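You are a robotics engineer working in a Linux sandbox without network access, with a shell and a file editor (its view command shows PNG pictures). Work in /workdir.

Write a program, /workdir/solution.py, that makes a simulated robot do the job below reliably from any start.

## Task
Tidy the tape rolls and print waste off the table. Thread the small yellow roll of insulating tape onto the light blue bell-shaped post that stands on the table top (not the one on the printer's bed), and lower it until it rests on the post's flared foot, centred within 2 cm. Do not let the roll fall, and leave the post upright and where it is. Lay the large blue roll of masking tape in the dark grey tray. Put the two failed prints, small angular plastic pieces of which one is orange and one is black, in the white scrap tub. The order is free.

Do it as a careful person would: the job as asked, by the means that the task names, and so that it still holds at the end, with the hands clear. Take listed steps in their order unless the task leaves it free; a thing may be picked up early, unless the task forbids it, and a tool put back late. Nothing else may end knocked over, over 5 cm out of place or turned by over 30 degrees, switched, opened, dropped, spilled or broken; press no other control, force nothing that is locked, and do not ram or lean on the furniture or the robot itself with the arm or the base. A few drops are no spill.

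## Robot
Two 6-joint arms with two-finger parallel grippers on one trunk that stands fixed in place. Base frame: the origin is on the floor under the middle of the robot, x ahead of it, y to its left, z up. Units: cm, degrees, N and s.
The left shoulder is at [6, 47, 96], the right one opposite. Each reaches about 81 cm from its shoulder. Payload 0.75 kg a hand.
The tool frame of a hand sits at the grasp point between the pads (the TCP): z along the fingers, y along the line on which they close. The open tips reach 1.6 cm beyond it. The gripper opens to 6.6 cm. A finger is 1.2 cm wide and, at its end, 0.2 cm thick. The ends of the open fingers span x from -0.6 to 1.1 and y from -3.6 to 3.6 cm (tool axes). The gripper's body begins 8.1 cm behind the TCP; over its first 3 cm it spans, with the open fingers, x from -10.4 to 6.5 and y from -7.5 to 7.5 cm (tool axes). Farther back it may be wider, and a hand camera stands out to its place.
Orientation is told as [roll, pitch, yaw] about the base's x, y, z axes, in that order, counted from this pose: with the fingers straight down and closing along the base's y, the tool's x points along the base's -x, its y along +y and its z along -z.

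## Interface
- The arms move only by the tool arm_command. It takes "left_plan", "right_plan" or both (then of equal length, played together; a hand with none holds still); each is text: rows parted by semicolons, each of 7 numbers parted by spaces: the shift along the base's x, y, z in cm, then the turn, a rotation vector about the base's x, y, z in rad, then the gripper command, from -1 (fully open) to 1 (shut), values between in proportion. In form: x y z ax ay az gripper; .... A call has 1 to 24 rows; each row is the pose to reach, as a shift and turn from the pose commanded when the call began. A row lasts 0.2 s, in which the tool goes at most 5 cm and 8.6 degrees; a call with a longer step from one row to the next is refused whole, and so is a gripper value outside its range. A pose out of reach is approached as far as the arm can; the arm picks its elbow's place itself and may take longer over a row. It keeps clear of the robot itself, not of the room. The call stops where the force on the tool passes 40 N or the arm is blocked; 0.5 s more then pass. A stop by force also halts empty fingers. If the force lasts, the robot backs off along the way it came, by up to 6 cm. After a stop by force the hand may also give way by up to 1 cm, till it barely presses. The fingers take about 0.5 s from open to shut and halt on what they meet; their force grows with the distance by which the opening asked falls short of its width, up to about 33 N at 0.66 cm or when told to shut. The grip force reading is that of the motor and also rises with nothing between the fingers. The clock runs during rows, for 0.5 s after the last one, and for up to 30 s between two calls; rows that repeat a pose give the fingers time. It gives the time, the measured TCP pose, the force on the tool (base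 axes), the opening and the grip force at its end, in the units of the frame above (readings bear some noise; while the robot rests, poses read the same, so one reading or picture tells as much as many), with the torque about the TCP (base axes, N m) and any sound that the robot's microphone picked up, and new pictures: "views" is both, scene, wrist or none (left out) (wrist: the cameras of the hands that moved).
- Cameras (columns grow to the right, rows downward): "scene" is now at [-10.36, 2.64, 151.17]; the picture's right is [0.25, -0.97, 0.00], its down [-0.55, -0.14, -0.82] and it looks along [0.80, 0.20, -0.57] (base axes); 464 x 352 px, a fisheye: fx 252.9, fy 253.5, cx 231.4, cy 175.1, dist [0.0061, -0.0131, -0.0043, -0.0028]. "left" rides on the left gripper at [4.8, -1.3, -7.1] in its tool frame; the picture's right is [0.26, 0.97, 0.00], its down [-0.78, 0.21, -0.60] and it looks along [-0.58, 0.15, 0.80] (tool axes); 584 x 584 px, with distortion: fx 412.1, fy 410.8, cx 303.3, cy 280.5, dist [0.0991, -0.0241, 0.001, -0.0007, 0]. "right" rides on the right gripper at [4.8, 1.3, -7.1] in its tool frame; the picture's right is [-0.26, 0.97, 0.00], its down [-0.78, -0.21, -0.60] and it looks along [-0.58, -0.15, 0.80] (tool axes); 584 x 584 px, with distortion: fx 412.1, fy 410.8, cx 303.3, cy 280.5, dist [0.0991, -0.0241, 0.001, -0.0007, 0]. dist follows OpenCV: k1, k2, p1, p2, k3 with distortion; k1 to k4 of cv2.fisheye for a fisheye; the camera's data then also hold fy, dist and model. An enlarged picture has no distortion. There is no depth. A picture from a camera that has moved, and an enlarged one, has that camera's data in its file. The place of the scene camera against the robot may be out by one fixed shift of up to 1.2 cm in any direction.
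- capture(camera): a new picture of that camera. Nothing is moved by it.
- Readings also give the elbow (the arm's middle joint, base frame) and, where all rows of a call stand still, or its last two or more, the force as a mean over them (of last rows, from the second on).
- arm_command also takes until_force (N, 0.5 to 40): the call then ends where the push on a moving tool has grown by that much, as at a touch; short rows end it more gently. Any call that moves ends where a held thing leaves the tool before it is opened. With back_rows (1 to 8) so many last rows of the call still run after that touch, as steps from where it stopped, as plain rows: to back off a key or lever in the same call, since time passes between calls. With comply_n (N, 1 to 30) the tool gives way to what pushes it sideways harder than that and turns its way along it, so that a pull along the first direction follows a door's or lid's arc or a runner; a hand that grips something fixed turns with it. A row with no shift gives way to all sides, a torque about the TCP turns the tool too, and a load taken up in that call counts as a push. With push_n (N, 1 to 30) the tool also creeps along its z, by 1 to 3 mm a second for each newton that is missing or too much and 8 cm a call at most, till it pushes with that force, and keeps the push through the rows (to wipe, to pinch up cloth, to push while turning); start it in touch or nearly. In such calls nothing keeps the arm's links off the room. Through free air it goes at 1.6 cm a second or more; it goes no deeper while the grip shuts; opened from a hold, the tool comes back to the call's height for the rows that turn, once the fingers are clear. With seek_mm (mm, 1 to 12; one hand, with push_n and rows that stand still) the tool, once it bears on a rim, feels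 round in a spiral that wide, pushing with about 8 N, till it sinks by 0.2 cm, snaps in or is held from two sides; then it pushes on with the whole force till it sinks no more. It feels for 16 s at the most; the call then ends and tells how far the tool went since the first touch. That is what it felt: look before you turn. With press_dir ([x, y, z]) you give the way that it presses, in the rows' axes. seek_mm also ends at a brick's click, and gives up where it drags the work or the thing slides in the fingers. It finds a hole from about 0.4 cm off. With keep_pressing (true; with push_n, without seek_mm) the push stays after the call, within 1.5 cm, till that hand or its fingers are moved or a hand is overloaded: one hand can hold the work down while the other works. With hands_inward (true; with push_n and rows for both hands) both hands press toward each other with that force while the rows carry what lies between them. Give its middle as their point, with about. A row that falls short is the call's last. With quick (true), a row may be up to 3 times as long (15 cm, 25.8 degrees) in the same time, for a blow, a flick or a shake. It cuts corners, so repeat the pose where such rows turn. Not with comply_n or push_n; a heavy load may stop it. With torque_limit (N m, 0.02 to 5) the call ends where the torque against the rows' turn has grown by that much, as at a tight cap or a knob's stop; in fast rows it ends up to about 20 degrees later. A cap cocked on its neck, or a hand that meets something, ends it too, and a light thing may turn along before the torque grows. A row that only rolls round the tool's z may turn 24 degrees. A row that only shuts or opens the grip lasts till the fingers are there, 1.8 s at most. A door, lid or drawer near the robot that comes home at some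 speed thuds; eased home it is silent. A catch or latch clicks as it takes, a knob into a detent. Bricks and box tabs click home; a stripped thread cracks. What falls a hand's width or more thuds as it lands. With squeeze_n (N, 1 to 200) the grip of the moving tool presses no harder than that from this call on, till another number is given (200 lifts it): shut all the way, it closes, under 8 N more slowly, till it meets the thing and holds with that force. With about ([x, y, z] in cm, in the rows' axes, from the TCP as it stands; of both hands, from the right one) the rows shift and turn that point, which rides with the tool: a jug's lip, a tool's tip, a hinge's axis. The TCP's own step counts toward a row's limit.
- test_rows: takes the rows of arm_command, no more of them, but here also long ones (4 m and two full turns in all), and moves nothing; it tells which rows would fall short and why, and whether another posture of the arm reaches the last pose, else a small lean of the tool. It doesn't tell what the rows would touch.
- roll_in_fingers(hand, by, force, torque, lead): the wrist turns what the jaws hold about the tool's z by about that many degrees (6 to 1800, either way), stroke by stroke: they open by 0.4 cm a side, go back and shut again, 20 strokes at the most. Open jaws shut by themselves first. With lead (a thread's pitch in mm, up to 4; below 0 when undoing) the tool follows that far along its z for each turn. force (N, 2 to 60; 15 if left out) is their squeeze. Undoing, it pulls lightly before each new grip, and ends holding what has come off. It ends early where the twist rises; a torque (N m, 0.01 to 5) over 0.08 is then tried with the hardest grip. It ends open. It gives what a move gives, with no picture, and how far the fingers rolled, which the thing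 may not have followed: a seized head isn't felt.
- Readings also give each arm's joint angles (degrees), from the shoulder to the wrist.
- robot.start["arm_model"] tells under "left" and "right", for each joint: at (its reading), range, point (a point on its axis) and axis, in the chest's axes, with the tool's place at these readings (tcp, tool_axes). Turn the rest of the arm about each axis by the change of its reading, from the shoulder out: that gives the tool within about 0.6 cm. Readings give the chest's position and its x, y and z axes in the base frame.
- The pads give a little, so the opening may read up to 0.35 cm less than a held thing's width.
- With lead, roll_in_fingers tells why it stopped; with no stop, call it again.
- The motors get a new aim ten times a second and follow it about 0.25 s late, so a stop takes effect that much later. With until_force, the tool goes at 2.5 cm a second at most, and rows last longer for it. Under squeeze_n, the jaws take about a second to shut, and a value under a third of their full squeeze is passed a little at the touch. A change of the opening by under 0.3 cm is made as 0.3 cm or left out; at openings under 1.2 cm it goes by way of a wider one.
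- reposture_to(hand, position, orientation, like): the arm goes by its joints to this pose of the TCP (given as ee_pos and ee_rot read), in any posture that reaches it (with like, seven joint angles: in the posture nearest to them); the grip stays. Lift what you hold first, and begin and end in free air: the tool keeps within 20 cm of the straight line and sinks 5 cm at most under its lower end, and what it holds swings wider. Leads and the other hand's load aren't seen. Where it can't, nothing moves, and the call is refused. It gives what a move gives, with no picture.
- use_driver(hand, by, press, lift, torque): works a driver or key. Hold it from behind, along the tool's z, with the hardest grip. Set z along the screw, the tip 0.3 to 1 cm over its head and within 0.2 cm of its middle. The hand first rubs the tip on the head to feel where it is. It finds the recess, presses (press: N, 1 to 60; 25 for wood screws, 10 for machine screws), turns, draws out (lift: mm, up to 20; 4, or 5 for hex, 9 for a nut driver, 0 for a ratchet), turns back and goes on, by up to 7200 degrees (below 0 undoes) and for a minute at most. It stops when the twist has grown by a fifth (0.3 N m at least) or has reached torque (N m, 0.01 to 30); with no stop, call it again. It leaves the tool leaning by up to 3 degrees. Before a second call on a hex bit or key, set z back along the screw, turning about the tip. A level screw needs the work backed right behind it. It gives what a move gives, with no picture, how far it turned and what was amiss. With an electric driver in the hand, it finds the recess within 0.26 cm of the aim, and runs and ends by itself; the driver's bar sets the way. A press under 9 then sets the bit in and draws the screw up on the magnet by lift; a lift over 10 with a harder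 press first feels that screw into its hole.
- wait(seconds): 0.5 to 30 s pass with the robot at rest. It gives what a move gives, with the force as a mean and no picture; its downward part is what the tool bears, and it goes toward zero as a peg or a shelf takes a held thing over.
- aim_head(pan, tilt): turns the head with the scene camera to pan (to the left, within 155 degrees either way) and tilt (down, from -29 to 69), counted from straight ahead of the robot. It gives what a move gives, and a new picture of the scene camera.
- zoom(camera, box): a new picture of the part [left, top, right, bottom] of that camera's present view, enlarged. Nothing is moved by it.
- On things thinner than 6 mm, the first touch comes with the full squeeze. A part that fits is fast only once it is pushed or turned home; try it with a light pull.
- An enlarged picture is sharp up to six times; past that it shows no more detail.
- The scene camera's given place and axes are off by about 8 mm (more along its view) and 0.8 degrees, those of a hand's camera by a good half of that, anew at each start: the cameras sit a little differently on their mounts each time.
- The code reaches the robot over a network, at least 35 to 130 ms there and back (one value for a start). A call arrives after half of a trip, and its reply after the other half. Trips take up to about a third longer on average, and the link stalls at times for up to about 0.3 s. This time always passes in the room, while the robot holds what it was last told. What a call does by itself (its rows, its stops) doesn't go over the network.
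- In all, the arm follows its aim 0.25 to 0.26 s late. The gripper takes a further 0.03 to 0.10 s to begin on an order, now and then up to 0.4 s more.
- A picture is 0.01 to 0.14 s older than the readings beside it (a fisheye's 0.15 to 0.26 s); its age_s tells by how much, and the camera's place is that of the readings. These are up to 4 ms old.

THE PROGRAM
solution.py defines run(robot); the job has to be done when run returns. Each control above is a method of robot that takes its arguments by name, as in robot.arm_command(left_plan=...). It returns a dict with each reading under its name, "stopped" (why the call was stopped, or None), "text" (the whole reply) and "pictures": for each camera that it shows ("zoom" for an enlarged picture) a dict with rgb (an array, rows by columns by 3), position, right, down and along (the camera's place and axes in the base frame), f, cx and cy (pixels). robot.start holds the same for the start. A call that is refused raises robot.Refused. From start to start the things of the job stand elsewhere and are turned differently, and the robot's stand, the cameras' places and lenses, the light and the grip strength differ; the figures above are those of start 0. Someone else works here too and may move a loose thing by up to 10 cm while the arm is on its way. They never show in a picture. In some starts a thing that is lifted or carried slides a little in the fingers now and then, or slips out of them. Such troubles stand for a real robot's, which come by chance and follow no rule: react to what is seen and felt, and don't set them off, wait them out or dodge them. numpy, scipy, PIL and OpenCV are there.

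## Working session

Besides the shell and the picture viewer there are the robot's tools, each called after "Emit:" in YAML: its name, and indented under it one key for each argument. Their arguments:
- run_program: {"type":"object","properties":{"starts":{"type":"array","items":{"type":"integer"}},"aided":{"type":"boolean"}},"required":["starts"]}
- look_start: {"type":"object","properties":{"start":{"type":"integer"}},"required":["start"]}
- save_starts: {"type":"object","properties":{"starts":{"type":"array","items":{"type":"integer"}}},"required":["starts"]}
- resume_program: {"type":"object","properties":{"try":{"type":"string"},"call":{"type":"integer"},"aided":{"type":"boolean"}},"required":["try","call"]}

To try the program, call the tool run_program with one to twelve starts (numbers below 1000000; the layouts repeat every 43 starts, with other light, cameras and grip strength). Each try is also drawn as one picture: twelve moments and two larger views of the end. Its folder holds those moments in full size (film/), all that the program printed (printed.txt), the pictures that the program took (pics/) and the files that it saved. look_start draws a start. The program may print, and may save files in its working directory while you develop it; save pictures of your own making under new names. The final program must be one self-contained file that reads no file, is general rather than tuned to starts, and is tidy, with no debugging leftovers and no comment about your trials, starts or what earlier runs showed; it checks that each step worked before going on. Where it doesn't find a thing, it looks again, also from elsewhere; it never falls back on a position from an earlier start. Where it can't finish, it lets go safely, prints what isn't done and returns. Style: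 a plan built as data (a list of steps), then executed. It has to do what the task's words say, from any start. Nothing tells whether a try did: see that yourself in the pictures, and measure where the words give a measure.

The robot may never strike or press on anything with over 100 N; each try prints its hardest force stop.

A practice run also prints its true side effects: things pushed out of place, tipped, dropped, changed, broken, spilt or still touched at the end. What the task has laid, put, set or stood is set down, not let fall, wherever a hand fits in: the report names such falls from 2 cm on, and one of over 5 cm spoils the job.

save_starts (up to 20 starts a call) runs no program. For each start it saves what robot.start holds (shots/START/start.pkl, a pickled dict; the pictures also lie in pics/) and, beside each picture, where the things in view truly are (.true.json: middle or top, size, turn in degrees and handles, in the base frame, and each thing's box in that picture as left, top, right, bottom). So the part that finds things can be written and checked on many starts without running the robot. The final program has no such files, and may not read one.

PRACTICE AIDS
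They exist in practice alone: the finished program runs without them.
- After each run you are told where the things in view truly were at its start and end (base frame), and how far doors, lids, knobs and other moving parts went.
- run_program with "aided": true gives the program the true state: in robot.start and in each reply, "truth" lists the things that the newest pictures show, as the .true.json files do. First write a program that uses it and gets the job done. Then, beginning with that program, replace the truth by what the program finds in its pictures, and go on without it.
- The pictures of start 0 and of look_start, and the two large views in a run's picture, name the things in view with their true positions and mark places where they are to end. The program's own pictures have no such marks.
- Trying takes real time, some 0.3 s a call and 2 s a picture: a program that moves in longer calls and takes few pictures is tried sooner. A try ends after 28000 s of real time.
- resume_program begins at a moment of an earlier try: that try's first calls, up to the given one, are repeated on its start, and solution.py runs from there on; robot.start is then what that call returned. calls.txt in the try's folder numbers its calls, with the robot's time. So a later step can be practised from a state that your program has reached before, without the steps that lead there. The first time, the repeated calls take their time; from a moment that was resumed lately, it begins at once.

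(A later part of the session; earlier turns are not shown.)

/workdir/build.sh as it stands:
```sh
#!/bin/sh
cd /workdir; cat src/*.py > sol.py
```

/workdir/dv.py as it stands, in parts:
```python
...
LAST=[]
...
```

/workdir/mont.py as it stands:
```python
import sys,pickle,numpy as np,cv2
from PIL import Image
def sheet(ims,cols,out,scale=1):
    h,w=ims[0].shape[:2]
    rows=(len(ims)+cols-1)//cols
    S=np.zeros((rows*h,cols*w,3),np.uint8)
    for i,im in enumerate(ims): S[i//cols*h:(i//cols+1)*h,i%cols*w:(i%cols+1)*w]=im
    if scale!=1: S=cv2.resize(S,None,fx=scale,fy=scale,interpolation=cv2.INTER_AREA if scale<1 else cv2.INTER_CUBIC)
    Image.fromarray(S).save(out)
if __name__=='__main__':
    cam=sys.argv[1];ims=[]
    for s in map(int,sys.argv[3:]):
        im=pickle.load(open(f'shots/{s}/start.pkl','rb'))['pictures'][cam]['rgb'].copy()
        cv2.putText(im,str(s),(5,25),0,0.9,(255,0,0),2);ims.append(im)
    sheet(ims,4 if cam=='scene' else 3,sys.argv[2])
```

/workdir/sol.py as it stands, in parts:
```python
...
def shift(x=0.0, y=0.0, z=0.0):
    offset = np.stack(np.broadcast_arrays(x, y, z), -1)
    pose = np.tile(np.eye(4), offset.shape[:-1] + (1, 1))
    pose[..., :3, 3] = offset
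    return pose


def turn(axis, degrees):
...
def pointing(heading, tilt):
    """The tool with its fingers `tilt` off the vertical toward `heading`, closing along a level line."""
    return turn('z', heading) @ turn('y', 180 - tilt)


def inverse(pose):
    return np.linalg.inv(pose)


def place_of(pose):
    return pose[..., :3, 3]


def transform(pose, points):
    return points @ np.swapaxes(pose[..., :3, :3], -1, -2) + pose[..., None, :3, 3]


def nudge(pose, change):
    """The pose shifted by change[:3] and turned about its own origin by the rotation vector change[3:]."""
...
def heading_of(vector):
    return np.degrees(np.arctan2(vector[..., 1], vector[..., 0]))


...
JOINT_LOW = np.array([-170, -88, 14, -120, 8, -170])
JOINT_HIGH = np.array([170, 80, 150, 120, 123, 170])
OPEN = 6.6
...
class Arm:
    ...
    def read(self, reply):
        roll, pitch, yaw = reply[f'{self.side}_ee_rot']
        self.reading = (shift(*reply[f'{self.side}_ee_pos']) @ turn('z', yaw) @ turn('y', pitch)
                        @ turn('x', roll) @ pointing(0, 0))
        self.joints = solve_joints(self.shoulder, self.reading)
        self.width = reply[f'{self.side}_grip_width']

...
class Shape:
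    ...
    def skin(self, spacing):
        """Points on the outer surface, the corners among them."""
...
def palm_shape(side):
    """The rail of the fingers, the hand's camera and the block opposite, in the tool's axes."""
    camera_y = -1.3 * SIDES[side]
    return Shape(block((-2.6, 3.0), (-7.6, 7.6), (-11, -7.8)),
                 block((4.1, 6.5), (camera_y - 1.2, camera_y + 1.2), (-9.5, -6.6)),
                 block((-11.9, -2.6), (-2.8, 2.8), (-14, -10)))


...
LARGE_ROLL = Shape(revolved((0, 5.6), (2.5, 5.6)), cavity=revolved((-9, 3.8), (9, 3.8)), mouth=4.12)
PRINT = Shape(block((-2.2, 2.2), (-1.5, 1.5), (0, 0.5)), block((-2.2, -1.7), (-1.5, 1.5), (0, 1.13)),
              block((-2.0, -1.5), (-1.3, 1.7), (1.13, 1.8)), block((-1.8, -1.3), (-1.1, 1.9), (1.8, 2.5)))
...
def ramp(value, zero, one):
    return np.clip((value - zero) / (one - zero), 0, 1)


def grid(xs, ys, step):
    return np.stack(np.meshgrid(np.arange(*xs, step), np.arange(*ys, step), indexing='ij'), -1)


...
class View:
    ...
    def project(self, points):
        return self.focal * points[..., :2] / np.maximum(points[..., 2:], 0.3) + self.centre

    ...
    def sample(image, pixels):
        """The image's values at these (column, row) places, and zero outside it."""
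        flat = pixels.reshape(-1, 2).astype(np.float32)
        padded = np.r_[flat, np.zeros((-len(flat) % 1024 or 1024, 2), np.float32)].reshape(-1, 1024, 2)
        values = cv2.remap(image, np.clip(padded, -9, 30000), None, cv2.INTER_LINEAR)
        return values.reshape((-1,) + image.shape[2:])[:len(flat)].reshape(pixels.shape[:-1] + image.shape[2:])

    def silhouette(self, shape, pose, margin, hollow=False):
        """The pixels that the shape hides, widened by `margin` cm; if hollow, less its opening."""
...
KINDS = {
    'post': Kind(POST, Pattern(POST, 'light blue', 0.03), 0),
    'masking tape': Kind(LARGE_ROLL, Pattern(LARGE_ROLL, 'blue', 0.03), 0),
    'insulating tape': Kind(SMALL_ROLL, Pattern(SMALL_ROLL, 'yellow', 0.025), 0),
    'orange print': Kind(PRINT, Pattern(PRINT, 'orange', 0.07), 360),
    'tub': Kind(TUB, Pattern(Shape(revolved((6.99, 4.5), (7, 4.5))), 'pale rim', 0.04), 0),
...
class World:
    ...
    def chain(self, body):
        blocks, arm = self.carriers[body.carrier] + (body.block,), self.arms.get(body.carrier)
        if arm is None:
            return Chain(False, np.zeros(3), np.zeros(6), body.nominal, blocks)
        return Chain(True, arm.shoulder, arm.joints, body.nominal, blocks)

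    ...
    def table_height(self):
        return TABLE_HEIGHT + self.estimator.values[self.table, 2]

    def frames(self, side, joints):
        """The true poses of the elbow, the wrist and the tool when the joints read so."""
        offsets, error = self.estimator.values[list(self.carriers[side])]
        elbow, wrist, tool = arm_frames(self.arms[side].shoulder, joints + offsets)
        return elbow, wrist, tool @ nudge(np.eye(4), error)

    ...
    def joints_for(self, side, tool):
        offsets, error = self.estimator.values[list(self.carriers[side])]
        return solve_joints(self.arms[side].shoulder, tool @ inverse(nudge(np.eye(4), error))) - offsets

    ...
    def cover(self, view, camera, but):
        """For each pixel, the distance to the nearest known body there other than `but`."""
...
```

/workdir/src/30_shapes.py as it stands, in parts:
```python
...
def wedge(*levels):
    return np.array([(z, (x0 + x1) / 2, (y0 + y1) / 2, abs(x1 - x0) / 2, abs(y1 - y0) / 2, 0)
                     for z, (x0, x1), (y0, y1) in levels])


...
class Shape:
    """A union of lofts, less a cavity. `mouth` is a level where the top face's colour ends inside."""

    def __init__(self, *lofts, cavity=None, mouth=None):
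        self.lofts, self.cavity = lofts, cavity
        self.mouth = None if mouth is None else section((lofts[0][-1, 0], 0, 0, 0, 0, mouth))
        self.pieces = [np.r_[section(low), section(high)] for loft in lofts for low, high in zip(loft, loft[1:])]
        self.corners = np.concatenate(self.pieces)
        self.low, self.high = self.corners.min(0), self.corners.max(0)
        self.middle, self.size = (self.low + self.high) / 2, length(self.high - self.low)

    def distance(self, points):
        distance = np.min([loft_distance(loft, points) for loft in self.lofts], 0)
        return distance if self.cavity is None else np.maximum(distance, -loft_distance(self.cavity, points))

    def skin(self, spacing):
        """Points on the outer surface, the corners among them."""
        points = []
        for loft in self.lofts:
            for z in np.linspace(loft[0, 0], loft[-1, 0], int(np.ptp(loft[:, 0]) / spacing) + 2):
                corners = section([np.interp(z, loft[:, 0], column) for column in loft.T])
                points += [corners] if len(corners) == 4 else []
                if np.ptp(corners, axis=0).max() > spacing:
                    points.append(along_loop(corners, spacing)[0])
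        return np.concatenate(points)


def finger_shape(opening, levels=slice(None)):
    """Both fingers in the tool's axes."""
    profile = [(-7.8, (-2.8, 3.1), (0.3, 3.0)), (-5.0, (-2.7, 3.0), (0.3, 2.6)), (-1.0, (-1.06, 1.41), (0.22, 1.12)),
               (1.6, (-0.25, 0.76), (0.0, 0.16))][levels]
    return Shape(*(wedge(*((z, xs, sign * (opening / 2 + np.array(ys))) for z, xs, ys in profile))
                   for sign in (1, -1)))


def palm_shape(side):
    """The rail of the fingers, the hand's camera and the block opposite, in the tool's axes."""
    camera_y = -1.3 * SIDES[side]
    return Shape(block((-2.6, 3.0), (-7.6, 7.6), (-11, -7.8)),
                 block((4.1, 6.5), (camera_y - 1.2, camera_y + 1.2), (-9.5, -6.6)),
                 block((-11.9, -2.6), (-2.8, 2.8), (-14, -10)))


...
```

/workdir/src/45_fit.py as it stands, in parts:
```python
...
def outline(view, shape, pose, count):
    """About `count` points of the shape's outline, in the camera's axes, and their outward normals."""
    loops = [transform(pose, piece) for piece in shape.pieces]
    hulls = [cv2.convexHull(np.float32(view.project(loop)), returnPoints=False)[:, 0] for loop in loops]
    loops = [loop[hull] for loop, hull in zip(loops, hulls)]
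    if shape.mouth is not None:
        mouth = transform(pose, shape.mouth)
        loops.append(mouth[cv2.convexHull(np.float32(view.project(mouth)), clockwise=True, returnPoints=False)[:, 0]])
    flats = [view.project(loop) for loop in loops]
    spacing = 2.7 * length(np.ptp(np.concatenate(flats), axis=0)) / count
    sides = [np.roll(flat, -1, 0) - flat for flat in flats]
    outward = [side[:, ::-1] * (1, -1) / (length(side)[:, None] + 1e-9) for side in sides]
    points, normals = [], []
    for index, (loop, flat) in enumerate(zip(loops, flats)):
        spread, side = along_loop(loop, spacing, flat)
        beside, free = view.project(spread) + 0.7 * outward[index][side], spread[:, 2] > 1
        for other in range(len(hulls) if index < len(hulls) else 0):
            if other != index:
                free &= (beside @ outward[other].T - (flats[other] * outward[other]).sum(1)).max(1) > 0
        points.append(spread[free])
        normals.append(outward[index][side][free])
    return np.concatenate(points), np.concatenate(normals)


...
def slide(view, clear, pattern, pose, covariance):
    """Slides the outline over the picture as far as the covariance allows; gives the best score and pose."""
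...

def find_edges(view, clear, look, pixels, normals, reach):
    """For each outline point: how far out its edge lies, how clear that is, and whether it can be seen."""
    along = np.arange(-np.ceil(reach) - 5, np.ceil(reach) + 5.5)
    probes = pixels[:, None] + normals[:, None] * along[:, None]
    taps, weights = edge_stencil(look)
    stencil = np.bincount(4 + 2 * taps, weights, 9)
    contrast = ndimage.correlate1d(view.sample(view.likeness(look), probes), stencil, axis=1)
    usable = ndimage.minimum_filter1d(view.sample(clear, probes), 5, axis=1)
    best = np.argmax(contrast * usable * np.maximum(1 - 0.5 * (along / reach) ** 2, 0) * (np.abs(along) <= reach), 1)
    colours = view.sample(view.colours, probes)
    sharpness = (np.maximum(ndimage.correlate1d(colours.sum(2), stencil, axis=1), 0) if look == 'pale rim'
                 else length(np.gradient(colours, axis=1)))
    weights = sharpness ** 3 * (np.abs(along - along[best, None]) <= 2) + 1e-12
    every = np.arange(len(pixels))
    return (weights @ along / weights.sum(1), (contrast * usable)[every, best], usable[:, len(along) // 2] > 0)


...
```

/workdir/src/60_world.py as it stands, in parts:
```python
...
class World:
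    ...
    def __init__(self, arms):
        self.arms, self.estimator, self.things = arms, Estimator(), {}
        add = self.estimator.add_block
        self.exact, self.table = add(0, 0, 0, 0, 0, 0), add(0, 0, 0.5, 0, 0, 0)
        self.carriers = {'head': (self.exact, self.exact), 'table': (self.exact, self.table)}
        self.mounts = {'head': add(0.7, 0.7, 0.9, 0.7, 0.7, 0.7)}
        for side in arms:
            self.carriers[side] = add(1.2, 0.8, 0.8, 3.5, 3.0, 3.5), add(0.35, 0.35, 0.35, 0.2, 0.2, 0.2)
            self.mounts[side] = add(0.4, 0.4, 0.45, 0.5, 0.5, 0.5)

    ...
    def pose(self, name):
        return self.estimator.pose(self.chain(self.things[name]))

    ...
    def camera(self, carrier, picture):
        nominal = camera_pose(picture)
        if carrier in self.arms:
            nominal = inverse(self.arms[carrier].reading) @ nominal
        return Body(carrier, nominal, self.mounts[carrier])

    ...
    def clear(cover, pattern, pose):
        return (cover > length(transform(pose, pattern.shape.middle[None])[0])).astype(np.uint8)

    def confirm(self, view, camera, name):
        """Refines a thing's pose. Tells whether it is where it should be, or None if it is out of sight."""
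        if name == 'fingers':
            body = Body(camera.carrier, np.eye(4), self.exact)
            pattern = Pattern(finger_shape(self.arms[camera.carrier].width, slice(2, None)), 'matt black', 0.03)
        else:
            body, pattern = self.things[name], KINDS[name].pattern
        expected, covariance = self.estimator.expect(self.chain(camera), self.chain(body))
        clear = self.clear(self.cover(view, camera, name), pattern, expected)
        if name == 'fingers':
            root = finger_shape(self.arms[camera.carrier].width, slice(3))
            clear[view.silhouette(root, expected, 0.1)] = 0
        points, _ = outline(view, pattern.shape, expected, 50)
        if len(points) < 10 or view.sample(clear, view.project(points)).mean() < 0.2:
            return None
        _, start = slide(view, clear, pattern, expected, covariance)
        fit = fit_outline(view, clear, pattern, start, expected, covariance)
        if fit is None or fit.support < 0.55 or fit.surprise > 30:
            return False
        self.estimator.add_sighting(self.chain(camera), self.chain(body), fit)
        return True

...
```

View /workdir/v/a.png

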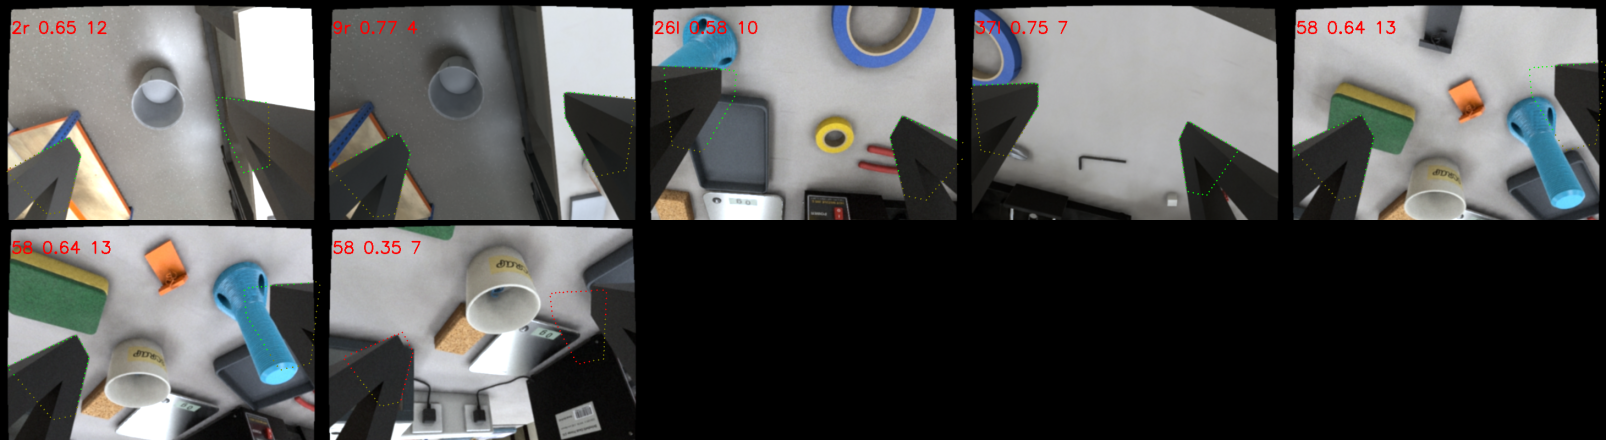

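```bash
cd /workdir; python - <<'EOF'
s=open('src/30_shapes.py').read()
s=s.replace('''    """A union of lofts, less a cavity. `mouth` is a level where the top face's colour ends inside."""

    def __init__(self, *lofts, cavity=None, mouth=None):
        self.lofts, self.cavity = lofts, cavity
''','''    """A union of lofts, less a cavity.

    The top face's colour ends inside at the radius `mouth`. Below the height `cut` the outline is not used.
    """

    def __init__(self, *lofts, cavity=None, mouth=None, cut=-np.inf):
        self.lofts, self.cavity, self.cut = lofts, cavity, cut
''')
old=s[s.index("def finger_shape"):s.index("def palm_shape")]
new='''def finger_shape(opening, tips_only=False):
    """Both fingers in the tool's axes."""
    levels = [(-7.8, (-2.8, 3.1), (0.3, 3.0)), (-5.0, (-2.7, 3.0), (0.3, 2.6)),
              (-1.0, (-1.06, 1.41), (0.22, 1.12)), (1.6, (-0.25, 0.76), (0.0, 0.16))][2 * tips_only:]
    return Shape(*(wedge(*((z, xs, sign * (opening / 2 + np.array(ys))) for z, xs, ys in levels))
                   for sign in (1, -1)), cut=-0.99)


'''
s=s.replace(old,new); open('src/30_shapes.py','w').write(s)
s=open('src/45_fit.py').read()
s=s.replace("        beside, free = view.project(spread) + 0.7 * outward[index][side], spread[:, 2] > 1\n","        beside = view.project(spread) + 0.7 * outward[index][side]\n        free = (spread[:, 2] > 1) & ((spread - place_of(pose)) @ pose[:3, 2] > shape.cut)\n")
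s=s.replace('''def find_edges(''','''def align(view, clear, pattern, pose, covariance):
    """The pose near this one at which the outline best meets the picture, nearer and farther ones tried too."""
    ray = np.r_[transform(pose, pattern.shape.middle[None])[0], 0, 0, 0]
    farther = covariance @ ray / np.sqrt(ray @ covariance @ ray)
    depths = np.array([0, -1, 1, -2, 2, -3, 3])
    scores, poses = zip(*(slide(view, clear, pattern, nudge(pose, depth * farther), covariance) for depth in depths))
    return poses[np.argmax(scores - 0.01 * depths ** 2)]


def find_edges(''')
open('src/45_fit.py','w').write(s)
s=open('src/60_world.py').read()
s=s.replace("slice(2, None))","tips_only=True)")
s=s.replace('''        if name == 'fingers':
            root = finger_shape(self.arms[camera.carrier].width, slice(3))
            clear[view.silhouette(root, expected, 0.1)] = 0
''','')
s=s.replace("        _, start = slide(view, clear, pattern, expected, covariance)\n","        start = align(view, clear, pattern, expected, covariance)\n")
s=s.replace("add(0.4, 0.4, 0.45, 0.5, 0.5, 0.5)","add(0.5, 0.35, 0.6, 0.5, 0.5, 0.5)")
s=s.replace("        if fit is None or fit.support < 0.55 or fit.surprise > 30:","        if fit is None or fit.support < (0.75 if name == 'fingers' else 0.55) or fit.surprise > 30:")
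open('src/60_world.py','w').write(s)
EOF
./build.sh; python a7.py;  python a5.py 0 10 e | sed 's/, 0.0\]/]/g' | awk '/NO/'
```

```text
91 [-0.04  0.03  0.07 -0.02 -0.51 -0.01] [0.39 0.25 0.45 0.12 0.11 0.16] [1.2  0.72 1.19 0.34 0.68 0.44]
[ 5.33  8.11 12.37]
('58', True, np.float64(1.0), np.float64(18.720110585458695), array([-1.18, -0.47,  1.42,  0.3 , -0.53,  0.16]))
('58', True, np.float64(1.0), np.float64(20.315434313772872), array([-1.16, -0.47,  1.44,  0.33, -0.56,  0.14]))
('58', True, np.float64(0.8125), np.float64(17.05546416714337), array([-1.21, -0.48,  1.41,  0.22, -0.43,  0.04]))
('83', True, np.float64(1.0), np.float64(2.8223075166398974), array([ 0.4 , -0.25,  0.53, -0.01, -0.2 ,  0.11]))
('83', True, np.float64(0.9655172413793104), np.float64(2.874079355919268), array([ 0.37, -0.24,  0.56, -0.01, -0.21,  0.16]))
('83', True, np.float64(0.8620689655172413), np.float64(2.530925105293082), array([ 0.35, -0.21,  0.52, -0.  , -0.16,  0.23]))
1
   r fing NO 0.73 2 | tub + 0.91 1 0.1s
   l fing NO 0.72 3 | tray + 0.82 10 0.1s
   r fing + 0.98 8 | post + 1.00 2 | oran NO 0.18 7 | tub + 1.00 1 | tray + 0.85 9 | blac + 0.99 1 0.2s
   r fing + 1.00 1 | post + 1.00 1 | oran NO 0.36 10 | tub + 1.00 1 | tray + 0.81 6 0.2s
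```

```bash
cd /workdir
cat > src/70_room.py <<'EOF'

# --------------------------------------------------------------------------------------------- clearance

FAR = 4.0


class Room:
    """Measures how near points come to the table, the things of the job and the clutter."""

    def __init__(self, world):
        self.world = world
        self.origin, self.field, self.bare = np.zeros(3), np.full((1, 1, 1), FAR), np.zeros((1, 1), bool)

    def map_clutter(self, view, camera):
        """Takes whatever is neither table top nor known to stand on the table, as tall as the view allows."""
        world = self.world
        _, saturation, value = cv2.split(view.hsv)
        edges = np.hypot(*np.gradient(value)) > 0.035
        busy = cv2.morphologyEx(np.uint8((saturation > 0.2) | (value < 0.55) | edges), cv2.MORPH_CLOSE, np.ones((9, 9)))
        known = cv2.dilate(np.uint8(np.isfinite(world.cover(view, camera, None))), np.ones((15, 15)))
        cells = grid((10, 90), (-70, 75), 1.0)
        self.origin = np.r_[cells[0, 0], world.table_height()]
        heights = self.origin[2] + np.arange(26.0)
        points = np.concatenate(np.broadcast_arrays(cells[:, :, None, :1], cells[:, :, None, 1:], heights[:, None]), -1)
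        pixels = view.project(transform(inverse(world.estimator.pose(world.chain(camera))), points))
        filled = view.sample(busy * (1 - known), pixels) > 0
        self.bare = ndimage.binary_opening(view.sample((1 - busy) * view.filled, pixels[:, :, 0]) > 0, np.ones((5, 5)))
        on_table = np.maximum.accumulate(self.bare, 0)
        standing = np.minimum.accumulate(filled, 2) & on_table[..., None]
        self.field = np.minimum(ndimage.distance_transform_edt(~standing), 3 * FAR)

    def is_bare(self, x, y):
        """Whether the table top was seen to be empty for a hand's width round this place."""
        roomy = ndimage.distance_transform_edt(self.bare)
        return ndimage.map_coordinates(roomy, [x - self.origin[0], y - self.origin[1]], order=1)

    def distances(self, points, radius, ignore):
        """For each obstacle, its least distance from each set of balls; the sets lie along the first axis."""
        cells = np.moveaxis(points - self.origin, -1, 0)
        found = {'table': (points[..., 2] - self.world.table_height() - radius).min(-1),
                 'clutter': (ndimage.map_coordinates(self.field, cells, order=1, cval=3 * FAR) - radius).min(-1)}
        for name in self.world.things:
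            if name not in ignore and self.world.things[name].carrier == 'table':
                shape, pose = KINDS[name].shape, self.world.pose(name)
                centre = transform(pose, shape.middle[None])[0]
                near = np.sum((points - centre) ** 2, -1) < (shape.size / 2 + FAR + radius) ** 2
                distance = np.full(near.shape, FAR + radius)
                distance[near] = shape.distance(transform(inverse(pose), points[near]))
                found[name] = distance.min(-1) - radius
        return found

    def crowding(self, points, radius=0.0, close=(), ignore=(), wanted=2.5):
        """A cost for too little room. Obstacles in `close` only have to stay untouched."""
        cost = 0
        for name, distance in self.distances(points, radius, ignore).items():
            if name not in ignore:
                room, least = (0.45, 0.05) if name in close else (wanted, -2 if name == 'clutter' else 0.5)
                cost = cost + 2 * ramp(distance, room, least) ** 2 + 30 * np.maximum(least - distance, 0)
        return cost

EOF
cat > src/80_planner.py <<'EOF'

# -------------------------------------------------------------------------------------- grips and seats
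# A grip gives the tool's way to a thing, a seat the tool's way to put it down; both depend on a few numbers
# within `bounds`, which the planner chooses. Headings count from the line between the shoulder and the place.

Grasp = namedtuple('Grasp', 'way width opening cost')
Placing = namedtuple('Placing', 'way cost')


def withdrawn(tool, back, up):
    """The tool moved up, and back along the level direction in which it leans."""
    heading = np.radians(heading_of(tool[..., :3, 1]) - 90)
    return shift(-back * np.cos(heading), -back * np.sin(heading), up) @ tool


def gripping(point, heading, tilt, depth=1.0):
    """The tool pose that has this point between its pads, `depth` cm beyond the TCP."""
    return shift(*np.moveaxis(point, -1, 0)) @ pointing(heading, tilt) @ shift(-0.25, 0, -depth)


class AcrossRoll:
    """Round the outside, which leaves the hole free. The fingers slide up to the roll from behind."""
    bounds = [(-80, 80), (15, 48)]

    @staticmethod
    def grasp(pose, bearing, heading, tilt):
        tool = gripping(place_of(pose) + (0, 0, 1.15), bearing + heading, tilt)
        way = [withdrawn(tool, 2.5, 4), withdrawn(tool, 2.2, 0.1), tool]
        return Grasp(way, 6.2, OPEN, ((tilt - 28) / 20) ** 2)


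class ByWall:
    """One finger inside the roll and one outside."""
    bounds = [(-130, 130), (0, 48), (-1, 1)]

    @staticmethod
    def grasp(pose, bearing, heading, tilt, flank):
        tool = gripping(place_of(pose) + (0, 0, 1.6), bearing + heading, tilt, 0.7)
        tool = withdrawn(tool, -1.2 * np.sin(np.radians(tilt)), 0) @ shift(y=np.copysign(4.6, flank))
        return Grasp([withdrawn(tool, 0, 4), tool], 1.9, 3.6, (tilt / 35) ** 2)


class OnPrint:
    """Across the base plate, or on the two faces of the upright wall."""
    bounds = [(0, 3.99), (-10, 45), (-1.5, 1.5)]

    @staticmethod
    def grasp(pose, bearing, quarter, tilt, along):
        across = quarter.astype(int) % 2 == 0
        point = np.where(across[:, None], np.c_[along, 0 * along, 0 * along + 0.85], (-1.6, 0.35, 2.1))
        tool = gripping(transform(pose, point), heading_of(pose[:3, 0]) + 90 * quarter.astype(int), tilt)
        width = np.where(across, 3.0, 0.7)
        return Grasp([withdrawn(tool, 0.5, 4), tool], width, width + 1.6, (tilt / 45) ** 2)


def standing(in_hand, rest, place, heading):
    """The tool pose that stands a held thing at `place`, turned as in `rest` but for a turn about the vertical."""
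    tool = rest @ inverse(in_hand)
    spin = heading + 90 - heading_of(tool[..., :3, 1])
    return shift(*np.moveaxis(place, -1, 0)) @ turn('z', spin) @ tool


class OverPost:
    bounds = [(-80, 80)]
    heights = 15.5, 11.0, 4.95

    def placing(self, goal, bearing, in_hand, heading):
        tool = standing(in_hand, np.eye(4), place_of(goal), bearing + heading)
        return Placing([shift(z=height) @ tool for height in self.heights], 0)


class InTray:
    bounds = [(-130, 130), (-3.3, 3.3)]

    @staticmethod
    def placing(goal, bearing, in_hand, heading, along):
        tool = standing(in_hand, np.eye(4), place_of(goal @ shift(along, 0, 0.3)), bearing + heading)
        return Placing([shift(z=4) @ tool, tool], (along / 4) ** 2)


class InTub:
    """As low as the hand fits, but with the print's lowest corner above `floor`, for what lies there."""
    bounds = [(-2.5, 2.5), (-2.5, 2.5), (1.5, 8), (-70, 70), (0, 50), (-60, 60), (0, 0.8)]

    def __init__(self, floor):
        self.floor = floor

    def placing(self, goal, bearing, in_hand, x, y, z, heading, tilt, roll, lean):
        middle = transform(in_hand, PRINT.middle[None])[..., 0, :]
        tool = (shift(*place_of(goal)) @ shift(x, y, z) @ pointing(bearing + heading, tilt) @ turn('z', roll)
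                @ shift(*np.moveaxis(-middle, -1, 0)))
        lowest = transform(tool @ in_hand, PRINT.corners)[..., 2].min(-1) - place_of(goal)[2]
        rise = 8.5 - np.minimum(lowest, 7)
        way = [withdrawn(tool, lean * rise * part, rise * part) for part in (1, 0.65, 0.3, 0)]
        return Placing(way, 1.5 * np.maximum(z - self.floor - 1, 0) + 10 * np.maximum(self.floor - lowest, 0))


def minimise(cost, bounds):
    """The best numbers within the bounds, each as an array of one, and their cost."""
    result = differential_evolution(lambda numbers: cost(*numbers), bounds, popsize=12, maxiter=8 * len(bounds),
                                    tol=0, seed=1, polish=False, vectorized=True, updating='deferred')
    return result.x[:, None], result.fun


class Planner:
    """Chooses grasps, seats, views and routes for one arm."""

    def __init__(self, world, room, side):
        self.world, self.room, self.side = world, room, side
        self.shoulder = world.arms[side].shoulder
        self.palm, self.fingers = palm_shape(side).skin(1.5), finger_shape(0).skin(0.8)

    def bearing(self, pose):
        return heading_of(place_of(pose) - self.shoulder)

    def effort(self, tools, opening, close=(), wanted=2.5):
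        """The cost of reaching these tool poses, and of the room that the hand and the arm have there."""
        joints = self.world.joints_for(self.side, tools)
        margin = np.minimum(joints - JOINT_LOW, JOINT_HIGH - joints)
        strain = (ramp(margin, np.array([5, 5, 18, 25, 6, 20]), 0) ** 2 * 2 + 5 * np.maximum(-margin, 0)).sum(-1)
        strain += (joints[:, 3] / 100) ** 2 + (joints[:, 5] / 150) ** 2
        fingers = self.fingers + np.reshape(opening, (-1, 1, 1)) / 2 * np.sign(self.fingers) * (0, 1, 0)
        hand = np.concatenate([transform(tools, self.palm), transform(tools, fingers)], 1)
        _, wrist, _ = self.world.frames(self.side, joints)
        limbs = np.concatenate([transform(tools, np.outer([-13, -16, -20], (0, 0, 1))),
                                transform(wrist, np.outer(np.arange(-30, 0, 3), (0, 0, 1)))], 1)
        return (strain + self.room.crowding(hand, close=close, wanted=wanted)
                + self.room.crowding(limbs, 3.5, wanted=wanted))

EOF
./build.sh; python -c "
from sol import *
print(len(palm_shape('left').skin(1.5)),len(finger_shape(0).skin(0.8)),len(PRINT.skin(1)),len(LARGE_ROLL.skin(1.5)))"
```

```text
257 474 115 72
```

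```bash
cd /workdir; ls; cat build.sh; wc -l src/*
```

```text
__pycache__
a1.py
a2.py
a3.py
a4.py
a5.py
a6.py
a7.py
build.sh
dev.py
dv.py
err.pkl
kin.py
kin0.py
mont.py
pics
rec.py
runs
shots
showlog.py
sol.py
solution.py
src
start0
t1.py
t2.py
t3.py
t4.py
t5.py
t6.py
t6b.py
t6c.py
t7.py
t8.py
t9.py
tab.py
tab.txt
v
vis0.py
#!/bin/sh
cd /workdir; cat src/*.py > sol.py
   91 src/10_head.py
  120 src/20_arm.py
  103 src/30_shapes.py
  110 src/40_view.py
  131 src/45_fit.py
   71 src/50_estimator.py
  142 src/60_world.py
   60 src/70_room.py
  129 src/80_planner.py
  957 total
```

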